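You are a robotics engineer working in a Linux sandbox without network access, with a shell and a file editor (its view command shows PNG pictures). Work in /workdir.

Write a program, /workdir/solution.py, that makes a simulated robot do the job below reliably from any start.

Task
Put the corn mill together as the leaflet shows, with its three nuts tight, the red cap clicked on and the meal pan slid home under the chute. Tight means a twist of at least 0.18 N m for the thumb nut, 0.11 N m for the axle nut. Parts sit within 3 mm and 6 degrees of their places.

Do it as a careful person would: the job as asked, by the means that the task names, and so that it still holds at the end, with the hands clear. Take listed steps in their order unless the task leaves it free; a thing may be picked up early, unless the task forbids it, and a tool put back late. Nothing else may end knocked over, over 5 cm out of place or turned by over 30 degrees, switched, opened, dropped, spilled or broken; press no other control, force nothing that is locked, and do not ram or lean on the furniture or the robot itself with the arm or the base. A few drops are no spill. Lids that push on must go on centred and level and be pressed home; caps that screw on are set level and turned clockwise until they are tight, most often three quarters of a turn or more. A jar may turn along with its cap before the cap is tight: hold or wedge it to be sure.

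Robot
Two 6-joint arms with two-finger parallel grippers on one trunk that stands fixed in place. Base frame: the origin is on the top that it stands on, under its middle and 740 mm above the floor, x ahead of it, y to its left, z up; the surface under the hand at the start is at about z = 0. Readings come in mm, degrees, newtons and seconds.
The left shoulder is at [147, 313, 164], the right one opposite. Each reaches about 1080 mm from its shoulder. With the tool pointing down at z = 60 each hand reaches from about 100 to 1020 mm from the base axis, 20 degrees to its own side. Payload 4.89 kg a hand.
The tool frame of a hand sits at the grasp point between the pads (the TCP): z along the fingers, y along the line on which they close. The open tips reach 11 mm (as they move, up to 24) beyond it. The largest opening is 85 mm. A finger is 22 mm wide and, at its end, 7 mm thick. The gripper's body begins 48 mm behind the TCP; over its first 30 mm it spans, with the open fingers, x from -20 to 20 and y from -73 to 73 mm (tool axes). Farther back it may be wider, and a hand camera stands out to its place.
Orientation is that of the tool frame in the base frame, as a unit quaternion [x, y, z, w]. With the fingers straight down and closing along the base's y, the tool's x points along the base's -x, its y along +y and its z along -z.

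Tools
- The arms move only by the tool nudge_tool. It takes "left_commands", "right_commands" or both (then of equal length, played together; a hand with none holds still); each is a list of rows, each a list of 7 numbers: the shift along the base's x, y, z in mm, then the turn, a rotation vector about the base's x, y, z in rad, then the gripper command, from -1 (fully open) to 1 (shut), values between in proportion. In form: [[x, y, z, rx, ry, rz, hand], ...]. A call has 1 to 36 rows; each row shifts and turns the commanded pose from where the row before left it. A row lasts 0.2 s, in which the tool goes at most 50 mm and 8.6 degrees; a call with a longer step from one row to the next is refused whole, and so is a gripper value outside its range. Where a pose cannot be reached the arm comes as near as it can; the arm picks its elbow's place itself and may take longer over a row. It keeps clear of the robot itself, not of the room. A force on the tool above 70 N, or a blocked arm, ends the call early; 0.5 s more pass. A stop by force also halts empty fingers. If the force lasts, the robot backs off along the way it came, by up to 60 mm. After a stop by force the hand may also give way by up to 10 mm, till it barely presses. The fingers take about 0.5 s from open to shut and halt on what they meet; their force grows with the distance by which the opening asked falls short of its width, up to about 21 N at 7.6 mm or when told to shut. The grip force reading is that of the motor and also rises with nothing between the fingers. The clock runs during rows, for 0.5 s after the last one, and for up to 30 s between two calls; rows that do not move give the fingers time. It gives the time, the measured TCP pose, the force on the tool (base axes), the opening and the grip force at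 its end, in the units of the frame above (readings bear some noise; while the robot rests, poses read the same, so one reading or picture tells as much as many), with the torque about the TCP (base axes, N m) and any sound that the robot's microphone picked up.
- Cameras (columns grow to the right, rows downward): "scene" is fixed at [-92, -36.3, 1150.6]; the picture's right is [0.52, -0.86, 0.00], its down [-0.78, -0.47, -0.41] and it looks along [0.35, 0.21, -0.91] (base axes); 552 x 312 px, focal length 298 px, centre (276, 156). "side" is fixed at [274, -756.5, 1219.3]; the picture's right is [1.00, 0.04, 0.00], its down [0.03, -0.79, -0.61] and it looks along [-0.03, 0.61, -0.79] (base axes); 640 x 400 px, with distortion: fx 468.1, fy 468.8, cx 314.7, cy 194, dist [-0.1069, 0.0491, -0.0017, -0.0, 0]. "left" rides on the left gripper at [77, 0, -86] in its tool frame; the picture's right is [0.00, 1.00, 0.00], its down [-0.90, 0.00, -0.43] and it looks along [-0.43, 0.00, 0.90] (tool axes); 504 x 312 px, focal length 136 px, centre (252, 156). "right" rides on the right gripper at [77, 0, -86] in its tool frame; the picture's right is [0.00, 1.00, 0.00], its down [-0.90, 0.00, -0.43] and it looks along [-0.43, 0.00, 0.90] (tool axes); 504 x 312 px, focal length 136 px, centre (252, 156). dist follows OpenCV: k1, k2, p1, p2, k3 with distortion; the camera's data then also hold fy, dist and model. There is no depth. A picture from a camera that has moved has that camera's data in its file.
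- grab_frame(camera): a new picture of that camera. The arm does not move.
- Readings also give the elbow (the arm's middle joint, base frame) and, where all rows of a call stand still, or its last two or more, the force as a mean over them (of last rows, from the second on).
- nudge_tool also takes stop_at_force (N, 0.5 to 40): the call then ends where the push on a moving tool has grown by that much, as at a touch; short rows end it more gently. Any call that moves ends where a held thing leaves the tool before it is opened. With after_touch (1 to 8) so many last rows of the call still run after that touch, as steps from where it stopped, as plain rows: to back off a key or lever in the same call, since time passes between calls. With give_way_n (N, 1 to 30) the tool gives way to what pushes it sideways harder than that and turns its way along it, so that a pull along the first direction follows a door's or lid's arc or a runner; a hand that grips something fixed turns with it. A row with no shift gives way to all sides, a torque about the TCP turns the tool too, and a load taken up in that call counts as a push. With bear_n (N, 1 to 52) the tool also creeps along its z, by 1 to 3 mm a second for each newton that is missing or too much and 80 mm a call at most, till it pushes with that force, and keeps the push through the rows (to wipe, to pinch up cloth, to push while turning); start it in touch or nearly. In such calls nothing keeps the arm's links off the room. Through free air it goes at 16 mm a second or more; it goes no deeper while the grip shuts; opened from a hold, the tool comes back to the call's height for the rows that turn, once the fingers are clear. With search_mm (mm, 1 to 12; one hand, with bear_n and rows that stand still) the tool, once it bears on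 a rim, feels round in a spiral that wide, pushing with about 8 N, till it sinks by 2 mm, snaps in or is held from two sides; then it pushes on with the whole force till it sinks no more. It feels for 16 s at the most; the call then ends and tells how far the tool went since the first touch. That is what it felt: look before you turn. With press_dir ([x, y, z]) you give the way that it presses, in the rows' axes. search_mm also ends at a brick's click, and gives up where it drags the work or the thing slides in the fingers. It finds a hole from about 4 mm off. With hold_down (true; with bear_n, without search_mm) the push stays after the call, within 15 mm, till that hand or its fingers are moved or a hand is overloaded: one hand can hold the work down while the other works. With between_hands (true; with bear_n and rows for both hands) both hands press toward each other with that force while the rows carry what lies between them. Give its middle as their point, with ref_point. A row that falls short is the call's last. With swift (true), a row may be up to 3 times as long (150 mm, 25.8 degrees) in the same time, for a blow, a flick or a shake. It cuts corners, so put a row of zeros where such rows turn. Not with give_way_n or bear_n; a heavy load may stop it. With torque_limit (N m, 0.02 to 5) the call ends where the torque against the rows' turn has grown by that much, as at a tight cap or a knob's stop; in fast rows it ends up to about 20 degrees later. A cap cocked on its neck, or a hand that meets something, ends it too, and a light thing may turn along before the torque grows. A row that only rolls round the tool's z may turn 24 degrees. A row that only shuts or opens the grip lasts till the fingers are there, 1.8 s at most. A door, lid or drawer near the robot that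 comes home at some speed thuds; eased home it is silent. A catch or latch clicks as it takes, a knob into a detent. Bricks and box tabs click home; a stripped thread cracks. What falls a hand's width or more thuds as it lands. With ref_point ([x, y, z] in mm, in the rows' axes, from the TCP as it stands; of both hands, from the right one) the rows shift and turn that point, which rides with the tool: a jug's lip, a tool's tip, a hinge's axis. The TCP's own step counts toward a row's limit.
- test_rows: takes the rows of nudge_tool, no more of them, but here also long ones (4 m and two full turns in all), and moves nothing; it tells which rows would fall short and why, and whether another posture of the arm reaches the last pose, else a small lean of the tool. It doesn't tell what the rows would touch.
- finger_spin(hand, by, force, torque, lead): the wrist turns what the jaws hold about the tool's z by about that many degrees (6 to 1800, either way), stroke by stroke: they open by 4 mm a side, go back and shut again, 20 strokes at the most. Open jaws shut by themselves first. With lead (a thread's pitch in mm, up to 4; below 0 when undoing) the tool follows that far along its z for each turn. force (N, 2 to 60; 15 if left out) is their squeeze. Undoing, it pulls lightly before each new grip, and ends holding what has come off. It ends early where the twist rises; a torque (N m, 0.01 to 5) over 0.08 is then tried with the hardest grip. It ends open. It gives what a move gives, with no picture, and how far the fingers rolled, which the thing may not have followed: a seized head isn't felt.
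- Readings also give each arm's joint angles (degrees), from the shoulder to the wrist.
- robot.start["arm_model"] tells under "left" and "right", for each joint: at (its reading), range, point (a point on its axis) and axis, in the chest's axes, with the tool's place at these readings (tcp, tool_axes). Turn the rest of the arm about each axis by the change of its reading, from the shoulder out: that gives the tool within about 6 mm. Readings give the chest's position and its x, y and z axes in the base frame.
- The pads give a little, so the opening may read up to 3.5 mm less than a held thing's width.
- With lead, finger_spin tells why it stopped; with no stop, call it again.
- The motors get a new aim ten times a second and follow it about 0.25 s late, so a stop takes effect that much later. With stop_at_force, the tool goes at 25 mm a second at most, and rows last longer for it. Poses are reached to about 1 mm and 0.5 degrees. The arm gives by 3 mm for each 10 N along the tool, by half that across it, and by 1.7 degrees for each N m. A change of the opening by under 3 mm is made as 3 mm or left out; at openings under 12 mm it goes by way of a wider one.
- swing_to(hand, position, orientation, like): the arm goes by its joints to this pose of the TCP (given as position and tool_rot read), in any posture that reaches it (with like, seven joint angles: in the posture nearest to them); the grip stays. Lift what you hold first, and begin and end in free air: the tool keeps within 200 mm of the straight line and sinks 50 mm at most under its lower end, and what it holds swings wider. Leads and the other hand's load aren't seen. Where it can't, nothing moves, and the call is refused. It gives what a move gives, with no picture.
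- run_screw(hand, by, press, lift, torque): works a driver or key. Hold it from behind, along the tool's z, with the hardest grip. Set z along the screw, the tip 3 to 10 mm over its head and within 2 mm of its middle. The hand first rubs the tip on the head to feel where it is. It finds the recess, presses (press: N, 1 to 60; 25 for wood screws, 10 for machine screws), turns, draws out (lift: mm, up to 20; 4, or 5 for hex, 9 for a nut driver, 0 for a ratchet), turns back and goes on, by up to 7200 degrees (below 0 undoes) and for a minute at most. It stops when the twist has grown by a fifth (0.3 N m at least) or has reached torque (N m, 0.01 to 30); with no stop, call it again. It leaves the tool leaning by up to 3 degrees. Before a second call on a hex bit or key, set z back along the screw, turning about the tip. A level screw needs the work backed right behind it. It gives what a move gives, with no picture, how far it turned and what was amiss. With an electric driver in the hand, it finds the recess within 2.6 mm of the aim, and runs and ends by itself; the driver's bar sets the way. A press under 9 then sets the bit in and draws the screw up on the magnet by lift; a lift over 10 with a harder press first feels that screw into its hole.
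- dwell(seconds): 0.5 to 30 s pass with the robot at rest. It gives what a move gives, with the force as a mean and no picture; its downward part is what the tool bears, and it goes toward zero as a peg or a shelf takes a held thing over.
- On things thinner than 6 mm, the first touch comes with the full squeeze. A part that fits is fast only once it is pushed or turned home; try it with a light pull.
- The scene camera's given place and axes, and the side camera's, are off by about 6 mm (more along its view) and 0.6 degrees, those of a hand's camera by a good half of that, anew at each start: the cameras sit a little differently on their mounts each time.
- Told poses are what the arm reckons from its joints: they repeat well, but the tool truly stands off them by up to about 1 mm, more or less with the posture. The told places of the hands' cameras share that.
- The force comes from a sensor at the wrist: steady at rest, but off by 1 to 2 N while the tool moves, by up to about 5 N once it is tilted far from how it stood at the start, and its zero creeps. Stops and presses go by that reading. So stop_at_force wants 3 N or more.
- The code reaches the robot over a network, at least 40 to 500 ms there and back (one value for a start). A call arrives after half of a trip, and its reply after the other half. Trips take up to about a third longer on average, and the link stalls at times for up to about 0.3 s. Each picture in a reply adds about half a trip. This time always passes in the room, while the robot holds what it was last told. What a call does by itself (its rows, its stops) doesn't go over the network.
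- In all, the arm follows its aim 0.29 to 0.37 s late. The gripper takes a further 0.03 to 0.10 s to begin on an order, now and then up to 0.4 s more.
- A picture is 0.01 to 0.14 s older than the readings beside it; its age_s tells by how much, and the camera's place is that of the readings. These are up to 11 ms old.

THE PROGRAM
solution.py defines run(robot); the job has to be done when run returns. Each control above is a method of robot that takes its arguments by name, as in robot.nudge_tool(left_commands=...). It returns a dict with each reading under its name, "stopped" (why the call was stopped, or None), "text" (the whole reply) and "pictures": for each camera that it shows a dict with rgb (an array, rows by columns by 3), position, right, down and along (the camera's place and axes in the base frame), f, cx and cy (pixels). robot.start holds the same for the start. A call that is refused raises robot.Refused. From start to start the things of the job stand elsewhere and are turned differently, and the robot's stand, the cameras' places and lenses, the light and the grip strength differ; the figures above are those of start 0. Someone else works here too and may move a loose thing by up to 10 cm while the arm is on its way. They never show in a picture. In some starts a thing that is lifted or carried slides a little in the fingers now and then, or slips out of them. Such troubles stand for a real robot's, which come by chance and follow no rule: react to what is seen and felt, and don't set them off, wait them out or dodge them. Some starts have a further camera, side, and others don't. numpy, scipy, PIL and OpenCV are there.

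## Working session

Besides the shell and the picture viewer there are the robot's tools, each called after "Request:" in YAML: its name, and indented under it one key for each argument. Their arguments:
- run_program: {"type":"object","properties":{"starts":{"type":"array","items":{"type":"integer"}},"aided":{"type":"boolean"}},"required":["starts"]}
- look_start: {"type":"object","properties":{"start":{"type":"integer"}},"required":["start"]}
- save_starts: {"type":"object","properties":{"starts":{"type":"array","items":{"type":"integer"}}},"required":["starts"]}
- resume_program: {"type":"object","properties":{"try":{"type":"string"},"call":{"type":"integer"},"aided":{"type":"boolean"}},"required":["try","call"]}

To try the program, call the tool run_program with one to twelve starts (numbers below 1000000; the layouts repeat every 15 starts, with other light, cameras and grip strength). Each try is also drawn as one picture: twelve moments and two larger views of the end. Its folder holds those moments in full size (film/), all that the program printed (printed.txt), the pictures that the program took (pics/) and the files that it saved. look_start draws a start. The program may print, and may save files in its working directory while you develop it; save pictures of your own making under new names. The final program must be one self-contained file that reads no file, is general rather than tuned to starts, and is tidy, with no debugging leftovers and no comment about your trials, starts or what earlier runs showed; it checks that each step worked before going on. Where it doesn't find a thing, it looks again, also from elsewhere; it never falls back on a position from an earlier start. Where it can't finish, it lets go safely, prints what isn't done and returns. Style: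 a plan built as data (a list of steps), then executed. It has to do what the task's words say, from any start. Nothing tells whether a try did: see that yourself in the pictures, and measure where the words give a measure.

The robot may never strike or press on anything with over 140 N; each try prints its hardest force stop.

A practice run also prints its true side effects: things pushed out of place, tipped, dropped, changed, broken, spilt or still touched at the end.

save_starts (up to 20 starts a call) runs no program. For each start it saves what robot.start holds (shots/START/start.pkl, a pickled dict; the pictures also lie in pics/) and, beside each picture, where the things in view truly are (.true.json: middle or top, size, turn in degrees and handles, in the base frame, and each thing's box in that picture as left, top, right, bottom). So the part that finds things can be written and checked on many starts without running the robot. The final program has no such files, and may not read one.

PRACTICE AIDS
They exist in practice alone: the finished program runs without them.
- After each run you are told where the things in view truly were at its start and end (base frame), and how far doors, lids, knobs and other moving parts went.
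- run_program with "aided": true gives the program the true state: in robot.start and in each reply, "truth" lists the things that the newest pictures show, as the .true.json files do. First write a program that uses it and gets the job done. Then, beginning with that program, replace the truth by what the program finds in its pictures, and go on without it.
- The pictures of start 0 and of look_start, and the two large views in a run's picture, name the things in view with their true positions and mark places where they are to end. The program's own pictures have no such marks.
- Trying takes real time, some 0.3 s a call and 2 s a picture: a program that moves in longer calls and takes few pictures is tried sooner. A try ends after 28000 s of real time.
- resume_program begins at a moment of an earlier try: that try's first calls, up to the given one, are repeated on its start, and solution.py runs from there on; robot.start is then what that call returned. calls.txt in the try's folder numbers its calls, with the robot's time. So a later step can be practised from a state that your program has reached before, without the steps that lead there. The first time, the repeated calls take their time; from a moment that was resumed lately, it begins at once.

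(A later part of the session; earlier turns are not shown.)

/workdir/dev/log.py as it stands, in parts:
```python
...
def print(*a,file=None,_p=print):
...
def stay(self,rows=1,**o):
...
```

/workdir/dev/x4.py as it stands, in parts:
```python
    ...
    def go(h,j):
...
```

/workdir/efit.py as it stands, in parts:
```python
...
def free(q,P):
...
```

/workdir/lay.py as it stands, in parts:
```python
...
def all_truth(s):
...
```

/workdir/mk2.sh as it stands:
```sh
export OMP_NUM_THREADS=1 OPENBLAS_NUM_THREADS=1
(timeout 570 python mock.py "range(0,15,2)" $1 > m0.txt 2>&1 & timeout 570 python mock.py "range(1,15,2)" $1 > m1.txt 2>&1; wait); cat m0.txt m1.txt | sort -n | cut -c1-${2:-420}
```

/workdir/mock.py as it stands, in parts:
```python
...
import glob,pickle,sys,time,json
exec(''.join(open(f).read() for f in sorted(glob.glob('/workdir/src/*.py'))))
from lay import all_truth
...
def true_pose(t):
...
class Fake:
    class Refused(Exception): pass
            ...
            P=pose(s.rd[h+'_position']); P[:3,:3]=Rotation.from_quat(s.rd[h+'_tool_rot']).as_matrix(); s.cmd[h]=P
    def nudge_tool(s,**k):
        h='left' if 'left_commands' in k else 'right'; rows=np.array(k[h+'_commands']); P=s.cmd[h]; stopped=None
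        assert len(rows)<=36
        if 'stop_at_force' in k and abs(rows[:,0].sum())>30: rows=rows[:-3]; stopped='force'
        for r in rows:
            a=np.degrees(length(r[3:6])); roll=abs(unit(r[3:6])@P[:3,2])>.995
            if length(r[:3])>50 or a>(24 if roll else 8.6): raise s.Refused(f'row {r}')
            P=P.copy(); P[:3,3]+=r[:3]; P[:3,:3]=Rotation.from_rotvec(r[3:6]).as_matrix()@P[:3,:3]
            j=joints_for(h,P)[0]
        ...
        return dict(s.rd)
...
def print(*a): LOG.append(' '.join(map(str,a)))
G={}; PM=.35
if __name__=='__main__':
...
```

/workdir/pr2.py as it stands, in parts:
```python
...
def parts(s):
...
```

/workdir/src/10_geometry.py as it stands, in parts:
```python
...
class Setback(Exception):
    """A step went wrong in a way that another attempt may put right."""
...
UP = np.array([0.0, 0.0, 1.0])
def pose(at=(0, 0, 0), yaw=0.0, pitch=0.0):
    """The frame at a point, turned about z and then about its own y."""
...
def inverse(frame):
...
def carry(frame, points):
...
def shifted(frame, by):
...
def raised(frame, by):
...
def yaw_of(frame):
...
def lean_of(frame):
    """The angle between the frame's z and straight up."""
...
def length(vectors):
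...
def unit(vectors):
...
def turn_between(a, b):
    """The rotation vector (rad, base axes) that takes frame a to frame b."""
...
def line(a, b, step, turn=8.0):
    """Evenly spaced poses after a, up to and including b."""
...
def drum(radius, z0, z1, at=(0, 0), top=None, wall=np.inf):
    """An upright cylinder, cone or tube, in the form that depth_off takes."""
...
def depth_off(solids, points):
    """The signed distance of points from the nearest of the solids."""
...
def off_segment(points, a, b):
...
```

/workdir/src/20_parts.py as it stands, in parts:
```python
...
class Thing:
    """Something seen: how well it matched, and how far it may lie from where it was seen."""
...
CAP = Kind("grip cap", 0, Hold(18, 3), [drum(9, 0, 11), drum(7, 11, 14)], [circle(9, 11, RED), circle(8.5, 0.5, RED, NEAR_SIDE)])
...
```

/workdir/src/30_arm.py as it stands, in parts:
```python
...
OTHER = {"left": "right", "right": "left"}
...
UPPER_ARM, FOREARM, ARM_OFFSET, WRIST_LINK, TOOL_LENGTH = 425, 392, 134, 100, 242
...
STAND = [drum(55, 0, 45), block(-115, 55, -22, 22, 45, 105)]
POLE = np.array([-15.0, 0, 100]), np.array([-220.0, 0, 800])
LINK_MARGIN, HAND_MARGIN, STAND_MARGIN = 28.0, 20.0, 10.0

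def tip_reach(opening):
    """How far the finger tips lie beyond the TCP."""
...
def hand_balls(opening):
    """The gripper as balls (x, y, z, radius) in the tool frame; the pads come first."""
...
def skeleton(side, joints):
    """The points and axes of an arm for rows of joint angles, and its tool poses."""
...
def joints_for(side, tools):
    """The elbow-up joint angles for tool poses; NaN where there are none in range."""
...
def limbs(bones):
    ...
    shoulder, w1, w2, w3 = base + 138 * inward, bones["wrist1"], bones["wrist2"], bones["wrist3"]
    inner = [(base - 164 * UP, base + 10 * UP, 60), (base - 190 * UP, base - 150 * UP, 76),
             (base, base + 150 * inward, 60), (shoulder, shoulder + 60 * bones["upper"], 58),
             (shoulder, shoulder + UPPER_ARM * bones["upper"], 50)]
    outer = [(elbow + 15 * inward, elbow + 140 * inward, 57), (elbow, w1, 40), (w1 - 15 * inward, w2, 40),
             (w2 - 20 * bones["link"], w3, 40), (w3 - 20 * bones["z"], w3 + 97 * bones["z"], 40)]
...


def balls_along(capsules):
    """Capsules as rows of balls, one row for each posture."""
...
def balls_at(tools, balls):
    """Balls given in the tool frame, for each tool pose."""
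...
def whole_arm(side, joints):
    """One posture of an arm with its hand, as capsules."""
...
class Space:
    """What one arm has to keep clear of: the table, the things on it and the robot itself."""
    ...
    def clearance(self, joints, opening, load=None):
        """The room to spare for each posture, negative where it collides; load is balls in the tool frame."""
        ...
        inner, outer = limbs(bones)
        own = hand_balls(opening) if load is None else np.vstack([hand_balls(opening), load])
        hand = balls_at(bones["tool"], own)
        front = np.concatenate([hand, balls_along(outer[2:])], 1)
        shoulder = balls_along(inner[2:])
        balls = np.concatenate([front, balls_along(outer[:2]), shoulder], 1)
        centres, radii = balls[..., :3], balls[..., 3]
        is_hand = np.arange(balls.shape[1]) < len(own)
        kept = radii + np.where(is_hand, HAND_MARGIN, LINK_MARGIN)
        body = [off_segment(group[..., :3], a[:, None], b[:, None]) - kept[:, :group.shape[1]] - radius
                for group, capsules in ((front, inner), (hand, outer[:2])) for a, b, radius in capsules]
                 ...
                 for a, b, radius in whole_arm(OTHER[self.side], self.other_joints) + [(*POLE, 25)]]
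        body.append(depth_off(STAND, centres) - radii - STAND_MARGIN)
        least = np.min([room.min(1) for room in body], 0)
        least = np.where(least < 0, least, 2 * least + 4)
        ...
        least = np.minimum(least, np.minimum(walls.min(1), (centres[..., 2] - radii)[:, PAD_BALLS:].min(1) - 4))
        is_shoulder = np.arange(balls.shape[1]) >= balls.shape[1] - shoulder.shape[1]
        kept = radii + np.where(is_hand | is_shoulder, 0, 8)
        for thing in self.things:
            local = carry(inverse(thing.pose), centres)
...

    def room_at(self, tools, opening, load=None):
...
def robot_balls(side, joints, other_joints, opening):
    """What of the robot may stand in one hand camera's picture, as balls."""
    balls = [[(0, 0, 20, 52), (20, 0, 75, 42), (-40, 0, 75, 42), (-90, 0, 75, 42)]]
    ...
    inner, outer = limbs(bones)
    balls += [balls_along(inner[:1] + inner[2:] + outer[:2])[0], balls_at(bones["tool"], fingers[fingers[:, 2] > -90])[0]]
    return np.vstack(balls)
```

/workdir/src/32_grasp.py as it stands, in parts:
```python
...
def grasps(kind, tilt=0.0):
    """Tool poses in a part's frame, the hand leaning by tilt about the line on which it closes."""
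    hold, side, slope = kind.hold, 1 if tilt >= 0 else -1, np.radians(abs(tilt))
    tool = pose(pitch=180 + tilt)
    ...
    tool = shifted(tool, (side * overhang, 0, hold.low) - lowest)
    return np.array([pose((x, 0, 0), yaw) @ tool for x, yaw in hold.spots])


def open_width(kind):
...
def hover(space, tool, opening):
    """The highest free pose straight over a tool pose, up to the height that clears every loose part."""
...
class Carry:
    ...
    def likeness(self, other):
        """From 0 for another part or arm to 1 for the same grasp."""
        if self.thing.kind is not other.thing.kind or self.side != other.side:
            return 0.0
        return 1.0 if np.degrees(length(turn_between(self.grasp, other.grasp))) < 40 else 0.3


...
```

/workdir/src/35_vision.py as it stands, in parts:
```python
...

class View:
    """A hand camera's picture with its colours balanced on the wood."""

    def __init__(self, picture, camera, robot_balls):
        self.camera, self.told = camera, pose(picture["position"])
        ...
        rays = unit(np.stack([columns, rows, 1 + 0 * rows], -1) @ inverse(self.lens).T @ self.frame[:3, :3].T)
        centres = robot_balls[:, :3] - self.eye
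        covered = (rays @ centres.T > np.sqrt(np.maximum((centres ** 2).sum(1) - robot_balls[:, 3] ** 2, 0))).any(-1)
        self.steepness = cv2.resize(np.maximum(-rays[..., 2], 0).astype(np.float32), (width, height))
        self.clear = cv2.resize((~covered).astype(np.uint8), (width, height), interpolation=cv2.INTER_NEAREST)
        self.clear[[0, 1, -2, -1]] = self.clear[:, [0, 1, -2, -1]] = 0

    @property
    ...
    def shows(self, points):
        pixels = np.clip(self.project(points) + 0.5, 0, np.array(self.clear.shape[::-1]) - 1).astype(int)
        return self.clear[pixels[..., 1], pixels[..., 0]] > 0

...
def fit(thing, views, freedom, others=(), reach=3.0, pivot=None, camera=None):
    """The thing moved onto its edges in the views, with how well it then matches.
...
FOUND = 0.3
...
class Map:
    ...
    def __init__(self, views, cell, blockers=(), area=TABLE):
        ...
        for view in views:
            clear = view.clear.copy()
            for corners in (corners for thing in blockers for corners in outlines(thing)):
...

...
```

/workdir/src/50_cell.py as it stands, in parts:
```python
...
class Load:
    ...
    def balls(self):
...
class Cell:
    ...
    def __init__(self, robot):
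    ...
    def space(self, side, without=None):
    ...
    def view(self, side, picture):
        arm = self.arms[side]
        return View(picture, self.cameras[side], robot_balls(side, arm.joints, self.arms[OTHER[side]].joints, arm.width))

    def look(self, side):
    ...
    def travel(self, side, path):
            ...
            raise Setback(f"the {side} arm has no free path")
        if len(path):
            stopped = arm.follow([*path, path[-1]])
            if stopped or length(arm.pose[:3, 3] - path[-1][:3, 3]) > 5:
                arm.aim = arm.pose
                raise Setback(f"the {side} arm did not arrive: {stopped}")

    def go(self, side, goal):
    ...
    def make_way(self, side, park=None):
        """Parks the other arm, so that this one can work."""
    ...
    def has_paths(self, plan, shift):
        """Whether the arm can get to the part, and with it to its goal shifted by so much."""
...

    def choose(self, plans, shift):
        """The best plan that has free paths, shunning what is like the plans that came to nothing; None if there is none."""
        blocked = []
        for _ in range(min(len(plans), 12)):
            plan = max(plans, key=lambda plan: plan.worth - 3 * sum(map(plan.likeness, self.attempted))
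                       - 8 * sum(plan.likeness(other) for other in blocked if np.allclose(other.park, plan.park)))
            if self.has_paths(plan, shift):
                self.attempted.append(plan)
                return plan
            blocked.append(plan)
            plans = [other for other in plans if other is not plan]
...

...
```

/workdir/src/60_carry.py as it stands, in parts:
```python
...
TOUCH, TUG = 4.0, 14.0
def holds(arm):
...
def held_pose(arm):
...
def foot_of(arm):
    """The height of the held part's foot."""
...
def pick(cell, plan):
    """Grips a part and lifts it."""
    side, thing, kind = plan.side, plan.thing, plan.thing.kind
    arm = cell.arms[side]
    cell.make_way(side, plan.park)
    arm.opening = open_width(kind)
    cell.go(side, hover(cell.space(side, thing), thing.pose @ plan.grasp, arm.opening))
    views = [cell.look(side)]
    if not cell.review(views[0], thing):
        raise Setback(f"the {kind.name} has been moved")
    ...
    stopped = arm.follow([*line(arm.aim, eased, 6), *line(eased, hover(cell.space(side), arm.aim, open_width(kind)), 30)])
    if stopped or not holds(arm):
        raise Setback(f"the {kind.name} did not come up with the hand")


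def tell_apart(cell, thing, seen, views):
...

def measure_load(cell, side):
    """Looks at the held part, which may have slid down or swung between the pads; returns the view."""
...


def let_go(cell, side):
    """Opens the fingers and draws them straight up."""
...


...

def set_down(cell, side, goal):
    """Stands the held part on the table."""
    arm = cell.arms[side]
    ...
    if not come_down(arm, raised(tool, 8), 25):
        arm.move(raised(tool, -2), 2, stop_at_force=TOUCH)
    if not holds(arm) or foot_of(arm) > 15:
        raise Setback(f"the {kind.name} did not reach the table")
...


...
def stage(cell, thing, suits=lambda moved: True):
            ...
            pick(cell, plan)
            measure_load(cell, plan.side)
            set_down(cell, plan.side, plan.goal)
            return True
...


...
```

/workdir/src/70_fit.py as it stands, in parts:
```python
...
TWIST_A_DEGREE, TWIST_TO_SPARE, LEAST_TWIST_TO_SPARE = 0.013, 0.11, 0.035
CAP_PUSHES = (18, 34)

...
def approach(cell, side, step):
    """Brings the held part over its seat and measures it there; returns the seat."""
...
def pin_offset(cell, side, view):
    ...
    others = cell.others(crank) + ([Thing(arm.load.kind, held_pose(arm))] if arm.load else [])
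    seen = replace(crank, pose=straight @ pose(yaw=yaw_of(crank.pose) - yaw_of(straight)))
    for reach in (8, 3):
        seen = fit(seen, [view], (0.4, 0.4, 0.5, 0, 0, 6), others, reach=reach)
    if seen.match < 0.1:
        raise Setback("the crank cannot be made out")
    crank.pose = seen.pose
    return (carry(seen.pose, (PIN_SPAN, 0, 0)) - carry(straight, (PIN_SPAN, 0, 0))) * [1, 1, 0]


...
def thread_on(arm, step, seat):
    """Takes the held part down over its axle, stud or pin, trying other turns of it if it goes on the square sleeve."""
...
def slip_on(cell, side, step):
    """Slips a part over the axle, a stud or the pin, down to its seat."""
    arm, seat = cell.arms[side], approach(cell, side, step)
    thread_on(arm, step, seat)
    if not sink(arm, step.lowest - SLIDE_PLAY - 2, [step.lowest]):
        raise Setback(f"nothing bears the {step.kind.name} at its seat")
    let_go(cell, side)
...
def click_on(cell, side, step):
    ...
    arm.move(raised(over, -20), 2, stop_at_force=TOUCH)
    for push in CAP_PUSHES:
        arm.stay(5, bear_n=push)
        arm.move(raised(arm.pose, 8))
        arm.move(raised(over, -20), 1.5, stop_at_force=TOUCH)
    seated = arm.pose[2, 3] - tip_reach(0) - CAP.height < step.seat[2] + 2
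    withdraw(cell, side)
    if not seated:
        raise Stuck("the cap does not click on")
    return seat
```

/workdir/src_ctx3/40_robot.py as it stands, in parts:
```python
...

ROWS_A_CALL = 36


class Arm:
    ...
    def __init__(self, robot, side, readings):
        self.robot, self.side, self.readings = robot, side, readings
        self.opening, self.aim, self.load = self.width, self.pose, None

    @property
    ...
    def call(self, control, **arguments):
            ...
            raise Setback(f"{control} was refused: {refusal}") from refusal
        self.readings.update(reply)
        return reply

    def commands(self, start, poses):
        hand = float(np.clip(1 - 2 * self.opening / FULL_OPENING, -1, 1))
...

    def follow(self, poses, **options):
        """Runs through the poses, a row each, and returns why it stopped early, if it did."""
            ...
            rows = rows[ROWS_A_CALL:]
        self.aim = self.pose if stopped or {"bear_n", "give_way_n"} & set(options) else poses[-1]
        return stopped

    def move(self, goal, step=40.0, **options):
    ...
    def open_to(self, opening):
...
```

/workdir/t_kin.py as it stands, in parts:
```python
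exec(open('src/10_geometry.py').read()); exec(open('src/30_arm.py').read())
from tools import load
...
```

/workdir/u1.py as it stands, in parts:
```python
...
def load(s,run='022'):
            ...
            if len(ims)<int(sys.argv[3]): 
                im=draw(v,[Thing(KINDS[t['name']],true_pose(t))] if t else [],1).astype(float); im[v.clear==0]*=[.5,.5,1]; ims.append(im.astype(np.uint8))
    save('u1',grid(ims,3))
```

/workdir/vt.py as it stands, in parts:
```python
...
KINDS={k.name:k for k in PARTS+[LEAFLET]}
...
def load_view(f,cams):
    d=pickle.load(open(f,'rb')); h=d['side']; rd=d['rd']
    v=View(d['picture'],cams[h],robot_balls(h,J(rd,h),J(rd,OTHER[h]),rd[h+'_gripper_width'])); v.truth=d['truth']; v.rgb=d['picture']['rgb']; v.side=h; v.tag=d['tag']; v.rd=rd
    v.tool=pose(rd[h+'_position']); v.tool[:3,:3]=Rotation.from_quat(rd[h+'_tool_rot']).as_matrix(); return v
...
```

```bash
cd /workdir; rm -rf src_ctx4; cp -r src src_ctx4; python - <<'E'
import re
def sub(f,a,b,n=1):
    s=open(f).read(); assert s.count(a)>=1,(f,a); assert n is None or s.count(a)==n,(f,a,s.count(a)); open(f,'w').write(s.replace(a,b))
f='src/30_arm.py'
sub(f,'''POLE = np.array''','''BASES = [drum(80, 0, 72, (60, 420)), drum(80, 0, 72, (60, -420))]
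POLE = np.array''')
sub(f,'LINK_MARGIN, HAND_MARGIN, STAND_MARGIN = 28.0, 20.0, 10.0','LINK_MARGIN, HAND_MARGIN, STAND_MARGIN, SHOULDER_PADDING = 25.0, 20.0, 10.0, 8.0')
sub(f,'''    inner = [(base - 164 * UP, base + 10 * UP, 60), (base - 190 * UP, base - 150 * UP, 76),
             (base, base + 150 * inward, 60), (shoulder, shoulder + 60 * bones["upper"], 58),
             (shoulder, shoulder + UPPER_ARM * bones["upper"], 50)]''','''    inner = [(base - 164 * UP, base, 60), (base + 15 * inward, shoulder, 69), (shoulder, shoulder + 60 * bones["upper"], 66),
             (shoulder, shoulder + UPPER_ARM * bones["upper"], 53)]''')
sub(f,'''        own = hand_balls(opening) if load is None else np.vstack([hand_balls(opening), load])
        hand = balls_at(bones["tool"], own)
''','''        gripper = hand_balls(opening)
        own = gripper if load is None else np.vstack([gripper, load])
        hand = balls_at(bones["tool"], own)
''')
sub(f,'shoulder = balls_along(inner[2:])','shoulder = balls_along(inner[1:])')
sub(f,'''        is_hand = np.arange(balls.shape[1]) < len(own)
        kept = radii + np.where(is_hand, HAND_MARGIN, LINK_MARGIN)
''','''        order = np.arange(balls.shape[1])
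        is_hand, is_shoulder = order < len(own), order >= balls.shape[1] - shoulder.shape[1]
        kept = radii + np.select([order < len(gripper), is_hand], [HAND_MARGIN, 0], LINK_MARGIN)
''')
sub(f,'''        body.append(depth_off(STAND, centres) - radii - STAND_MARGIN)
''','''        body += [depth_off(STAND, centres) - radii - STAND_MARGIN, depth_off(BASES, front[..., :3]) - kept[:, :front.shape[1]]]
''')
sub(f,'''        is_shoulder = np.arange(balls.shape[1]) >= balls.shape[1] - shoulder.shape[1]
        kept = radii + np.where(is_hand | is_shoulder, 0, 8)
''','''        kept = radii + np.select([is_hand, is_shoulder], [0, -SHOULDER_PADDING], 8)
''')
sub(f,'''    """What of the robot may stand in one hand camera's picture, as balls."""''','''    """What of the robot may stand in one hand camera's picture, as balls: its body and arms, then that hand's fingers."""''')
sub(f,'''    balls += [balls_along(inner[:1] + inner[2:] + outer[:2])[0], balls_at(bones["tool"], fingers[fingers[:, 2] > -90])[0]]
    return np.vstack(balls)''','''    return np.vstack([*balls, balls_along(inner + outer[:2])[0]]), balls_at(bones["tool"], fingers[fingers[:, 2] > -90])[0]''')
f='src/35_vision.py'
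sub(f,'def __init__(self, picture, camera, robot_balls):','def __init__(self, picture, camera, body, fingers):')
sub(f,'''        centres = robot_balls[:, :3] - self.eye
        covered = (rays @ centres.T > np.sqrt(np.maximum((centres ** 2).sum(1) - robot_balls[:, 3] ** 2, 0))).any(-1)
''','''        free = np.where(np.isfinite(free_run(self.eye, rays, fingers)), 0, free_run(self.eye, rays, body))
''')
sub(f,'''        self.clear = cv2.resize((~covered).astype(np.uint8), (width, height), interpolation=cv2.INTER_NEAREST)
        self.clear[[0, 1, -2, -1]] = self.clear[:, [0, 1, -2, -1]] = 0
''','''        self.free = cv2.resize(free, (width, height), interpolation=cv2.INTER_NEAREST)
        self.free[[0, 1, -2, -1]] = self.free[:, [0, 1, -2, -1]] = 0
''')
sub(f,'''np.array(self.clear.shape[::-1]) - 1).astype(int)
        return self.clear[pixels[..., 1], pixels[..., 0]] > 0''','''np.array(self.free.shape[::-1]) - 1).astype(int)
        return self.free[pixels[..., 1], pixels[..., 0]] > length(points - self.eye)''')
sub(f,'clear = view.clear.copy()','clear = np.isinf(view.free).astype(np.uint8)')
sub(f,'''class View:
''','''def free_run(eye, rays, balls):
    """How far each ray runs before it meets one of the balls."""
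    centres = balls[:, :3] - eye
    along = rays @ centres.T
    inside = along ** 2 - (centres ** 2).sum(1) + balls[:, 3] ** 2
    return np.where((inside > 0) & (along > 0), along - np.sqrt(abs(inside)), np.inf).min(-1)


class View:
''')
sub('src/50_cell.py','self.cameras[side], robot_balls(','self.cameras[side], *robot_balls(')
sub('vt.py','cams[h],robot_balls(','cams[h],*robot_balls(')
sub('u1.py','im[v.clear==0]','im[np.isfinite(v.free)]')
E
cat > pr5.py <<'E'
from pr import *
R=collections.defaultdict(list)
for s in S:
    a,b=s['poses'][s['row']-2],s['poses'][s['row']-1]; P=shifted(b,unit(a[:3,3]-b[:3,3])*s['short'])
    c=Space(s['side'],[],s['other']).room_at(P,s['w'])[0]; c=c if c<0 else (c-4)/2 if c>4 else 0
    R[s['tag'],s['why'][-5:]].append(c)
for k in sorted(R): print(k,len(R[k]),np.percentile(R[k],[0,10,25,50,75,90,97,100]).round(1),'false free %.2f'%np.mean(np.array(R[k])>0))
for d in D:
    if d['row'] and d['row']<=11: print(d['tag'],d['row'],d['why'][-9:],d['short'],Space(d['side'],[],d['other']).room_at(d['poses'][max(d['row']-2,0):d['row']],d['w']),d['poses'][d['row']-1][:3,3].round(),d['other'][0])
E
python pr5.py
```

```text
('other', ' body') 139 [-15.7  -8.   -5.9  -1.7   1.4   3.1   3.9   4.6] false free 0.35
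('other', 'r arm') 282 [-21.7 -13.3 -10.   -5.3  -2.3  -0.    0.8  11. ] false free 0.10
('own', ' body') 418 [-30.3 -17.  -11.9  -5.8  -0.6   1.4   3.6   7.6] false free 0.20
('stand', ' body') 64 [-20.9 -19.1 -16.8 -12.9 -11.1  -9.   -7.3   2.9] false free 0.02
other 10 other arm 11.0 [38.59 -4.51] [ 230. -254.  128.] -10.2
other 9 other arm 4.0 [73.88 39.87] [ 183. -142.  295.] -45.0
other 9 other arm 5.0 [40.49 -2.  ] [ 169. -199.  228.] -45.0
other 9 other arm 14.0 [68.73 51.43] [ 159. -139.  245.] -45.0
other 9 other arm 15.0 [76.18 48.4 ] [ 160. -142.  228.] -45.0
other 7 other arm 25.0 [58.47 26.89] [ 153. -140.  271.] -45.0
stand 8 other arm 24.0 [24.65 11.97] [ 143. -160.  356.] -45.0
other 9 other arm 10.0 [72.02 47.9 ] [ 169. -146.  228.] -45.1
other 8 other arm 26.0 [40.88 24.02] [133. -82. 402.] -45.1
```

```bash
cd /workdir; cat > pr6.py <<'E'
from pr2 import *
N=['base','sh','ua0','ua','elbow','fore','w1','w2','w3','h1','h2','h3']
def pairs(s):
    G,inner=parts(s); caps=whole_arm(OTHER[s['side']],s['other'])
    dd={(n,m):(off_segment(b[:,:3],a,c)-b[:,3]-r).min() for n,b in G.items() for m,(a,c,r) in zip(N,caps)}
    out=[]
    for k in sorted(dd,key=dd.get)[:3]:
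        b=G[k[0]]; a,c,r=caps[N.index(k[1])]; p=b[(off_segment(b[:,:3],a,c)-b[:,3]).argmin(),:3]
        bo=skeleton(OTHER[s['side']],s['other']); up,inw=bo['upper'][0],bo['inward'][0]; q=p-bo['base'][0]-138*inw
        out.append((k,round(dd[k]),np.array([q@up,q@inw,q@np.cross(up,inw)]).round()))
    return out
for d in D:
    if d['row'] and d['row']<=11:
        a,b=d['poses'][d['row']-2],d['poses'][d['row']-1]; t=d['short']/length(a[:3,3]-b[:3,3]); L=line(b,a,length(a[:3,3]-b[:3,3])/20,90); d['P']=L[min(int(t*len(L)),len(L)-1)]
        print(pairs(d))
print()
for s in S:
    if s['tag']=='other' and 'other' in s['why']:
        p=pairs(s)
        if p[0][0][1]=='ua' or p[0][1]>20: print(p[:2])
E
python pr6.py
```

```text
[(('link', 'sh'), 16, array([ -7.,  28., -90.])), (('link', 'ua0'), 19, array([ -7.,  28., -90.])), (('inlink', 'sh'), 30, array([ -12.,   36., -100.]))]
[(('w3', 'elbow'), 46, array([410., 149.,  24.])), (('link', 'ua'), 46, array([220.,  92.,  58.])), (('w2', 'elbow'), 50, array([390., 149.,  28.]))]
[(('pad', 'ua0'), 22, array([68., 81., 47.])), (('link', 'ua0'), 32, array([98., 98., 20.])), (('pad', 'ua'), 34, array([68., 81., 47.]))]
[(('link', 'ua'), 51, array([172., 105.,  43.])), (('w3', 'elbow'), 53, array([371., 141.,  47.])), (('w3', 'ua'), 56, array([371., 141.,  47.]))]
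[(('w3', 'ua'), 54, array([354., 139.,  47.])), (('w2', 'ua'), 55, array([335., 139.,  51.])), (('back', 'ua'), 58, array([199.,  98.,  78.]))]
[(('link', 'ua'), 43, array([215.,  91.,  53.])), (('w3', 'elbow'), 47, array([401., 145.,  41.])), (('palm', 'ua'), 48, array([220., 108.,  52.]))]
[(('link', 'ua'), 28, array([293.,  64.,  64.])), (('palm', 'ua'), 36, array([297.,  78.,  75.])), (('w3', 'elbow'), 41, array([421., 117.,  86.]))]
[(('link', 'ua'), 51, array([170.,  80.,  81.])), (('w3', 'ua'), 52, array([350., 140.,  40.])), (('w2', 'ua'), 53, array([331., 140.,  44.]))]
[(('cam', 'ua'), 38, array([361.,  87.,  61.])), (('cam', 'elbow'), 46, array([361.,  87.,  61.])), (('w3', 'elbow'), 85, array([442., 171.,  80.]))]

[(('back', 'base'), 21, array([  12., -185.,   87.])), (('back', 'sh'), 21, array([  26., -185.,   79.]))]
[(('back', 'base'), 24, array([  -2., -220.,   61.])), (('back', 'sh'), 29, array([  12., -220.,   54.]))]
[(('pad', 'base'), 21, array([  -6., -221.,   31.])), (('pad', 'sh'), 28, array([  -6., -221.,   31.]))]
[(('back', 'base'), 22, array([   3., -188.,   91.])), (('w3', 'base'), 27, array([  53., -216.,   84.]))]
[(('link', 'sh'), 21, array([-72.,  39., -57.])), (('palm', 'sh'), 24, array([-71.,  48., -72.]))]
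[(('w3', 'ua'), 8, array([157.,  99., -19.])), (('cam', 'sh'), 12, array([-26.,  91.,  15.]))]
[(('back', 'ua'), 12, array([114.,  50., -61.])), (('link', 'ua0'), 15, array([ 56.,  86., -27.]))]
[(('link', 'ua0'), 23, array([57., 66., 73.])), (('palm', 'ua0'), 24, array([75., 76., 76.]))]
[(('link', 'ua'), 17, array([121.,  66.,  44.])), (('link', 'ua0'), 19, array([90., 75., 50.]))]
[(('link', 'ua0'), 21, array([ 67.,  95., -12.])), (('link', 'ua'), 32, array([116.,  94.,  -1.]))]
[(('cam', 'ua'), 4, array([128.,  62.,  37.])), (('pad', 'sh'), 14, array([-13.,  82.,  34.]))]
[(('back', 'base'), 22, array([  -2., -202.,   82.])), (('w3', 'base'), 29, array([  50., -227.,   79.]))]
[(('pad', 'sh'), 21, array([  23., -149.,   90.])), (('pad', 'base'), 24, array([  23., -149.,   90.]))]
[(('back', 'base'), 23, array([ -11., -209.,   81.])), (('back', 'sh'), 30, array([   3., -209.,   73.]))]
[(('back', 'sh'), 21, array([-43.,  27., -91.])), (('back', 'ua0'), 24, array([-43.,  27., -91.]))]
[(('back', 'sh'), 22, array([-50.,  42., -82.])), (('back', 'ua0'), 25, array([-50.,  42., -82.]))]
[(('w3', 'ua'), 14, array([130., 105., -23.])), (('w3', 'ua0'), 15, array([ 78., 109., -50.]))]
[(('link', 'ua0'), 21, array([60., 96., -3.])), (('palm', 'ua0'), 26, array([ 67., 110., -13.]))]
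[(('cam', 'sh'), 22, array([ -34.,  -83., -100.])), (('link', 'sh'), 23, array([-76.,  -2., -67.]))]
[(('pad', 'ua0'), 23, array([43., 61., 73.])), (('pad', 'sh'), 29, array([43., 61., 73.]))]
[(('link', 'ua0'), 33, array([86., 76., 74.])), (('link', 'ua'), 34, array([130.,  75.,  61.]))]
```

```bash
cd /workdir; python - <<'E'
def sub(f,a,b,n=1):
    s=open(f).read(); assert s.count(a)>=1,(f,a); assert n is None or s.count(a)==n,(f,a,s.count(a)); open(f,'w').write(s.replace(a,b))
f='src/30_arm.py'
sub(f,'BASES = [drum(80, 0, 72, (60, 420)), drum(80, 0, 72, (60, -420))]','BASES = [drum(82, 0, 72, (60, 420)), drum(82, 0, 72, (60, -420))]')
sub(f,'(elbow + 15 * inward, elbow + 140 * inward, 57)','(elbow + 25 * inward, elbow + 146 * inward, 66)')
E
python pr5.py | head -4
cat > u2.py <<'E'
from u1 import *
import collections
R=collections.defaultdict(list)
for d in sorted(glob.glob('runs/02[012]_start*')):
    if not glob.glob(d+'/state*.pkl'): continue
    V,cams=load(int(d.split('start')[1]),d[5:8])
    for v in V:
        if not v.tag.startswith('held'): continue
        k=KINDS[v.tag[5:]]; T=[t for t in v.truth if t['name']==k.name]
        if not T: continue
        t=min(T,key=lambda t:length(np.array(t['centre'])-v.tool[:3,3])); P=true_pose(t)
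        if length(P[:3,3]-v.tool[:3,3])>130 or v.rd[v.side+'_gripper_width']>k.hold.width+3: continue
        pads=v.tool@pose((0,0,tip_reach(k.hold.width)-4)); sw=3. if k.radius>40 else .5
        row=[]
        for dz in (-21,-14,-7,0,7,14,21):
            r=fit(Thing(k,shifted(P,dz*pads[:3,2])),[v],(.3,.2,2.5,0,sw,.3),reach=5,pivot=pads); e=(r.pose-P)[:3,3]@pads[:3,2]
            row.append((r.match,e))
        R[k.name].append(row)
for k,rows in R.items():
    A=np.array(rows); print(k,len(A)); 
    print('   match med',np.median(A[...,0],0),'max',A[...,0].max(0),'min0 %.2f'%A[:,3,0].min()); print('   err med',np.median(A[...,1],0).round(1),' wrong-right max %.2f'%max(max([m for m,e in r[4:] if abs(e)>3],default=0)-r[3][0] for r in rows))
E
python u2.py
```

```text
('other', ' body') 139 [-17.7 -10.   -7.8  -3.4  -0.5   1.1   1.9   2.7] false free 0.21
('other', 'r arm') 282 [-21.7 -13.3 -10.   -5.3  -2.3  -0.1   0.7  11. ] false free 0.09
('own', ' body') 418 [-38.5 -22.8 -12.8  -6.3  -0.8   1.2   2.7   5.6] false free 0.19
('stand', ' body') 64 [-20.9 -19.1 -16.8 -12.9 -11.1  -9.   -7.3   2.9] false free 0.02
spacing collar 5
   match med [0.08 0.09 0.67 0.67 0.41 0.12 0.12] max [0.13 0.16 0.71 0.72 0.71 0.16 0.14] min0 0.51
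   err med [-20.9 -13.2  -1.9  -1.7  -0.7  16.9  20.2]  wrong-right max -0.39
meal pan 9
   match med [0.05 0.03 0.55 0.55 0.52 0.16 0.1 ] max [0.09 0.04 0.66 0.66 0.66 0.35 0.22] min0 0.41
   err med [-21.4 -14.5  -2.3  -1.8  -0.2   4.6  24.3]  wrong-right max -0.25
thrust ring 8
   match med [0.08 0.16 0.44 0.56 0.39 0.17 0.17] max [0.19 0.18 0.69 0.68 0.66 0.18 0.22] min0 0.47
   err med [-22.3 -12.8  -1.8  -0.6   1.2  13.2  24.1]  wrong-right max -0.31
square drive sleeve 9
   match med [0.12 0.18 0.28 0.41 0.21 0.17 0.13] max [0.19 0.25 0.49 0.6  0.6  0.24 0.24] min0 0.32
   err med [-20.7 -13.4  -3.9  -1.    3.   13.1  15.8]  wrong-right max -0.09
cone burr 15
   match med [0.04 0.05 0.22 0.35 0.07 0.05 0.06] max [0.12 0.2  0.42 0.45 0.45 0.13 0.1 ] min0 0.22
   err med [-19.8 -12.   -3.5  -1.4   4.1  13.   21.4]  wrong-right max -0.15
feed worm 7
   match med [0.11 0.05 0.47 0.61 0.23 0.08 0.12] max [0.14 0.11 0.66 0.68 0.67 0.14 0.21] min0 0.29
   err med [-21.7 -15.7  -1.4  -0.7   2.8  13.2  22.6]  wrong-right max -0.14
burr ring 7
   match med [0.03 0.08 0.31 0.31 0.08 0.08 0.04] max [0.04 0.11 0.44 0.46 0.28 0.12 0.07] min0 0.23
   err med [-22.3 -14.4  -2.   -1.7   6.   12.8  22.7]  wrong-right max -0.13
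corn hopper 6
   match med [0.02 0.18 0.21 0.22 0.22 0.11 0.01] max [0.04 0.2  0.25 0.26 0.26 0.25 0.06] min0 0.15
   err med [-21.2 -12.6  -5.3   0.1   4.8   9.8  20.6]  wrong-right max 0.00
stud spacer 13
   match med [0.08 0.08 0.14 0.38 0.12 0.13 0.14] max [0.17 0.13 0.44 0.49 0.45 0.22 0.22] min0 0.25
   err med [-20.8 -12.5  -4.8  -1.1   6.2  16.4  18.9]  wrong-right max -0.07
thumb nut 22
   match med [0.08 0.08 0.58 0.63 0.42 0.1  0.11] max [0.16 0.18 0.77 0.78 0.77 0.16 0.2 ] min0 0.24
   err med [-19.7 -13.7  -1.9  -1.3   0.6  14.   21.6]  wrong-right max -0.13
mill crank 4
   match med [0.11 0.12 0.27 0.31 0.27 0.13 0.15] max [0.14 0.26 0.46 0.46 0.36 0.25 0.2 ] min0 0.26
   err med [-20.4 -12.7  -5.   -0.5   4.   13.7  21.2]  wrong-right max -0.03
axle nut 5
   match med [0.09 0.14 0.12 0.38 0.38 0.08 0.07] max [0.16 0.19 0.31 0.54 0.55 0.12 0.15] min0 0.21
   err med [-20.7 -13.8  -4.8   2.4   2.6  11.1  18.4]  wrong-right max 0.05
crank grip 4
   match med [0.19 0.15 0.23 0.75 0.23 0.21 0.02] max [0.33 0.24 0.26 0.81 0.26 0.24 0.12] min0 0.66
   err med [-20.7 -14.7  -7.5  -0.7   8.9  10.1  21.5]  wrong-right max -0.42
grip cap 7
   match med [0.01 0.03 0.29 0.29 0.3  0.09 0.09] max [0.09 0.06 0.32 0.35 0.34 0.19 0.14] min0 0.22
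   err med [-21.1 -14.   -3.   -1.8   0.6  15.1  21.8]  wrong-right max -0.06
```

```bash
cd /workdir; cat > ed.py <<'E'
def sub(f,a,b,n=1):
    f=next(g for g in __import__('glob').glob('/workdir/src/*.py') if g.split('/')[-1].startswith(f)) if f[0].isdigit() else f
    s=open(f).read(); assert s.count(a)>=1,(f,a); assert n is None or s.count(a)==n,(f,a,s.count(a)); open(f,'w').write(s.replace(a,b))
E
python - <<'E'
from ed import sub
# arm
sub('40','''        self.opening, self.aim, self.load = self.width, self.pose, None
''','''        self.opening, self.aim, self.load, self.heard_click = self.width, self.pose, None, False
''')
sub('40','''        self.readings.update(reply)
        return reply
''','''        self.readings.update(reply)
        self.heard_click |= any(sound in str(reply.get("heard")) for sound in ("snap", "click"))
        return reply
''')
sub('40','''    def follow(self, poses, **options):''','''    def can_follow(self, poses):
        """Whether the robot itself finds all the poses in reach, from one to the next."""
        poses = list(poses)[::-1][::len(poses) // ROWS_A_CALL + 1][::-1]
        return "fall short" not in self.call("test_rows", **{f"{self.side}_commands": self.commands(self.aim, poses)})["text"]

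    def follow(self, poses, **options):''')
sub('40','''        self.aim = self.pose if stopped or {"bear_n", "give_way_n"} & set(options) else poses[-1]
        return stopped
''','''        if not stopped and "bear_n" not in options and length(self.pose[:3, 3] - poses[-1][:3, 3]) > FALLEN_SHORT:
            stopped = "it fell short"
        self.aim = self.pose if stopped or "bear_n" in options else poses[-1]
        return stopped
''')
sub('40','ROWS_A_CALL = 36\n','ROWS_A_CALL = 36\nFALLEN_SHORT = 8.0\n')
# cell
sub('50','''        if len(path):
            stopped = arm.follow([*path, path[-1]])
            if stopped or length(arm.pose[:3, 3] - path[-1][:3, 3]) > 5:
                arm.aim = arm.pose
                raise Setback(f"the {side} arm did not arrive: {stopped}")
''','''        stopped = len(path) and arm.follow([*path, path[-1]])
        if stopped:
            raise Setback(f"the {side} arm did not arrive: {stopped}")
''')
sub('50','''    def choose(self, plans, shift):
        """The best plan that has free paths, shunning what is like the plans that came to nothing; None if there is none."""
        blocked = []
''','''    def path_to_part(self, plan):
        """Gets both arms ready for a plan; returns the path to over its part, or None if the robot would not go down to it."""
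        side, arm, grasp = plan.side, self.arms[plan.side], plan.thing.pose @ plan.grasp
        self.make_way(side, plan.park)
        arm.open_to(open_width(plan.thing.kind))
        over = hover(self.space(side, plan.thing), grasp, arm.opening)
        path = self.path(side, over)
        return path if path is not None and arm.can_follow([*path, *line(over, grasp, 25)]) else None

    def choose(self, plans, shift):
        """Takes the hand over a part by the best plan, shunning those like ones that came to nothing; None if none works."""
        plans, blocked = [plan for plan in plans if sum(plan.likeness(other) == 1 for other in self.attempted) < 3], []
''')
sub('50','''            if self.has_paths(plan, shift):
                self.attempted.append(plan)
                return plan
''','''            path = self.path_to_part(plan) if self.has_paths(plan, shift) else None
            if path is not None:
                self.attempted.append(plan)
                self.travel(plan.side, path)
                return plan
''')
sub('50','for _ in range(min(len(plans), 12)):','for _ in range(min(len(plans), 16)):')
# grasps
sub('32','''        """From 0 for another part or arm to 1 for the same grasp."""
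        if self.thing.kind is not other.thing.kind or self.side != other.side:
            return 0.0
        return 1.0 if np.degrees(length(turn_between(self.grasp, other.grasp))) < 40 else 0.3
''','''        """From 0 for another part or arm to 1 for much the same grasp."""
        if self.thing is not other.thing or self.side != other.side:
            return 0.0
        same_lean = abs(lean_of(self.grasp) - lean_of(other.grasp)) < 1
        return 1.0 if same_lean and np.degrees(length(turn_between(self.grasp, other.grasp))) < 40 else 0.3
''')
sub('32','''    """Tool poses in a part's frame, the hand leaning by tilt about the line on which it closes."""
''','''    """Tool poses in a part's frame; a hand that leans by tilt, about the line on which it closes, grips near the middle."""
''')
sub('32','''    return np.array([pose((x, 0, 0), yaw) @ tool for x, yaw in hold.spots])''','''    farthest = min(abs(x) for x, _ in hold.spots) if tilt else np.inf
    return np.array([pose((x, 0, 0), yaw) @ tool for x, yaw in hold.spots if abs(x) <= farthest])''')
# carry
sub('60','''    """Grips a part and lifts it."""
    side, thing, kind = plan.side, plan.thing, plan.thing.kind
    arm = cell.arms[side]
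    cell.make_way(side, plan.park)
    arm.opening = open_width(kind)
    cell.go(side, hover(cell.space(side, thing), thing.pose @ plan.grasp, arm.opening))
    views = [cell.look(side)]
''','''    """Grips the part under the hand and lifts it."""
    side, thing, kind = plan.side, plan.thing, plan.thing.kind
    arm, views = cell.arms[side], [cell.look(side)]
''')
sub('60','''    if stopped or not holds(arm):
        raise Setback(f"the {kind.name} did not come up with the hand")
''','''    if stopped or not holds(arm):
        raise Setback(f"the {kind.name} did not come up with the hand")
    check_hold(arm, cell.look(side))
''')
a=open('/workdir/src/60_carry.py').read(); i=a.index('def measure_load'); j=a.index('def let_go')
sub('60',a[i:j],'''def seen_in_fingers(arm, view, slide, freedom):
    """The held part fitted in a view, beginning that far down the fingers, and how far down it then lies."""
    kind, held = arm.load.kind, held_pose(arm)
    pads = arm.pose @ pose((0, 0, tip_reach(kind.hold.width) - 4))
    swing = 3.0 if kind.radius > 40 else 0.5
    seen = fit(Thing(kind, shifted(held, slide * pads[:3, 2])), [view], (0.3, 0.2, freedom, 0, swing, 0.3), reach=5, pivot=pads)
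    return seen, (inverse(pads) @ seen.pose @ inverse(held) @ pads)[2, 3]


def check_hold(arm, view):
    """Makes sure that the held part has not slid far down the fingers."""
    (near, _), *lower = (seen_in_fingers(arm, view, slide, 2.5) for slide in (0, 7, 14, 21))
    far, slide = max(lower, key=lambda found: found[0].match)
    if slide > 5 and far.match > max(near.match + 0.1, FOUND):
        arm.load.pose = inverse(arm.pose) @ far.pose
        raise Setback(f"the {arm.load.kind.name} has slid down the fingers")


def measure_load(cell, side):
    """Looks at the held part, which may have slid or swung a little between the pads; returns the view."""
    arm, view = cell.arms[side], cell.look(side)
    check_hold(arm, view)
    (slid, slide), (in_place, _) = (seen_in_fingers(arm, view, 0, freedom) for freedom in (2.5, 0.1))
    if not holds(arm) or slid.match < 0.08:
        raise Setback(f"the {arm.load.kind.name} does not sit in the fingers as it did")
    arm.load.pose = inverse(arm.pose) @ (slid if slide > 2 else in_place).pose
    return view


''')
sub('60','''        arm.move(raised(tool, -2), 2, stop_at_force=TOUCH)
    if not holds(arm) or foot_of(arm) > 15:''','''        arm.move(raised(tool, -22), 2, stop_at_force=TOUCH)
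    if kind.radius > 40 and foot_of(arm) > 5:
        arm.move(tool, 2, stop_at_force=TUG)
    if not holds(arm) or foot_of(arm) > 15:''')
sub('60','''    """Stands the held part on the table."""''','''    """Stands the held part on the table, pressing a large one level if it has swung in the fingers."""''')
sub('60','''            measure_load(cell, plan.side)
            set_down''','''            set_down''')
# fit
sub('70','''    seen = replace(crank, pose=straight @ pose(yaw=yaw_of(crank.pose) - yaw_of(straight)))
    for reach in (8, 3):
        seen = fit(seen, [view], (0.4, 0.4, 0.5, 0, 0, 6), others, reach=reach)
    if seen.match < 0.1:
        raise Setback("the crank cannot be made out")
    crank.pose = seen.pose
    return (carry(seen.pose,''','''    crank.pose, seen = straight @ pose(yaw=yaw_of(crank.pose) - yaw_of(straight)), crank
    for reach in (8, 3):
        seen = fit(seen, [view], (0.4, 0.4, 0.5, 0, 0, 6), others, reach=reach)
    if seen.match > 0.15:
        crank.pose = seen.pose
    return (carry(crank.pose,''')
sub('70','''    arm, seat = cell.arms[side], approach(cell, side, step)
    thread_on(arm, step, seat)
    over = pose(''','''    arm, seat = cell.arms[side], approach(cell, side, step)
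    arm.heard_click = False
    thread_on(arm, step, seat)
    over = pose(''')
sub('70','''    for push in CAP_PUSHES:
        arm.stay(5, bear_n=push)
        arm.move(raised(arm.pose, 8))
        arm.move(raised(over, -20), 1.5, stop_at_force=TOUCH)
    seated = arm.pose[2, 3] - tip_reach(0) - CAP.height < step.seat[2] + 2
''','''    for push in CAP_PUSHES:
        arm.stay(5, bear_n=push)
        if arm.heard_click:
            break
    arm.move(raised(arm.pose, 12))
    arm.move(raised(over, -20), 1.5, stop_at_force=TOUCH)
    seated = arm.pose[2, 3] - tip_reach(0) - CAP.height < step.seat[2] + (2.5 if arm.heard_click else 1)
''')
sub('70','CAP_PUSHES = (18, 34)','CAP_PUSHES = (20, 28, 36)')
# mock
sub('mock.py','''    def nudge_tool(s,**k):''','''    def bad(s,h,P,w):
        oj=np.array(s.rd[OTHER[h]+'_joint angles'])[[0,1,3,4,5,6]]
        if P[2,3]>260 or length(P[:2,3]-[60,420*np.sign(P[1,3])])>330: return not np.isfinite(joints_for(h,P)).all()
        sp=Space(h,[],oj); j=joints_for(h,P); return not np.isfinite(j).all() or sp.clearance(j,w)[0]<STRICT*np.sin(yaw_of(P)/20+LAY)*(P[2,3]>0)-(0 if STRICT else 4)
    def test_rows(s,**k):
        h='left' if 'left_commands' in k else 'right'; rows=np.array(k[h+'_commands']); P=s.cmd[h]; assert len(rows)<=36
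        if length(rows[:,:3]).sum()>4000 or length(rows[:,3:6]).sum()>4*np.pi: raise s.Refused('long')
        for r in rows:
            P=P.copy(); P[:3,3]+=r[:3]; P[:3,:3]=Rotation.from_rotvec(r[3:6]).as_matrix()@P[:3,:3]
            if P[2,3]>60 and s.bad(h,P,s.rd[h+'_gripper_width']): LOG.append('short'); return dict(text='would fall short')
        return dict(text='ok')
    def nudge_tool(s,**k):''')
sub('mock.py','G={}; PM=.35','G={}; PM=.35; STRICT=float(__import__("os").environ.get("STRICT",0))')
E
bash mk2.sh
```

```text
0 None 15 sim 786 cpu 35 ['stage cone burr True', 'stage burr ring True', 'stage axle nut True', 'stage grip cap True']
1 None 16 sim 727 cpu 33 ['stage feed worm True', 'stage spacing collar True', 'stage axle nut True']
2 None 16 sim 725 cpu 33 ['stage square drive sleeve True', 'stage cone burr True', 'stage thumb nut True']
3 None 16 sim 666 cpu 17 ['stage meal pan True']
4 None 16 sim 695 cpu 21 ['stage burr ring True', 'stage thumb nut True']
5 None 16 sim 631 cpu 16 []
6 None 16 sim 703 cpu 25 ['stage meal pan True', 'stage thumb nut True']
7 None 16 sim 719 cpu 29 ['stage stud spacer True', 'stage thumb nut True', 'stage grip cap True']
8 None 16 sim 649 cpu 13 []
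9 None 16 sim 668 cpu 30 ['stage cone burr True', 'stage stud spacer True', 'stage grip cap False', 'Not done: grip cap (the grip cap cannot be reached)']
10 None 16 sim 659 cpu 21 ['stage stud spacer True']
11 None 16 sim 657 cpu 20 ['stage thumb nut True']
12 None 16 sim 700 cpu 25 ['stage meal pan True', 'stage crank grip True']
13 None 16 sim 651 cpu 14 []
14 None 16 sim 629 cpu 14 []
```

```bash
cd /workdir; python - <<'E'
from ed import sub
sub('32','if self.thing is not other.thing or','if self.thing.kind is not other.thing.kind or')
from lay import *
import numpy as np
for s in range(15):
    out=[]
    for t in all_truth(s):
        c=np.array(t['centre'][:2]); d=min(np.hypot(*(c-[60,y])) for y in (420,-420))
        if d<150 or np.hypot(*c)<130: out.append((t['name'],c.round().tolist(),round(d),round(np.hypot(*c)),t['yaw']))
    print(s,out)
E
```

```text
0 []
1 [('feed worm', [159.0, 337.0], 129, 373, -38.0), ('spacing collar', [94.0, -14.0], 407, 95, -170.0)]
2 [('thrust ring', [79.0, 92.0], 329, 121, 160.0), ('spacing collar', [62.0, 273.0], 147, 280, -126.0)]
3 []
4 [('thumb nut', [145.0, -338.0], 118, 368, 39.0)]
5 [('square drive sleeve', [106.0, 49.0], 374, 117, -101.0), ('spacing collar', [163.0, 328.0], 138, 366, -37.0), ('axle nut', [121.0, -8.0], 416, 121, -30.0)]
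6 [('meal pan', [177.0, -498.0], 141, 529, 49.0), ('thumb nut', [60.0, -299.0], 121, 305, -138.0)]
7 [('thumb nut', [176.0, -328.0], 148, 372, -41.0), ('thumb nut', [169.0, -400.0], 111, 434, -102.0)]
8 [('grip cap', [25.0, -107.0], 315, 110, 135.0)]
9 [('cone burr', [155.0, 338.0], 125, 372, -103.0), ('grip cap', [163.0, -396.0], 106, 428, 115.0)]
10 [('spacing collar', [128.0, -21.0], 405, 130, 52.0)]
11 [('thrust ring', [120.0, 42.0], 383, 127, 175.0), ('crank grip', [78.0, -82.0], 338, 113, 56.0)]
12 [('meal pan', [186.0, -441.0], 128, 479, 72.0)]
13 []
14 []
```

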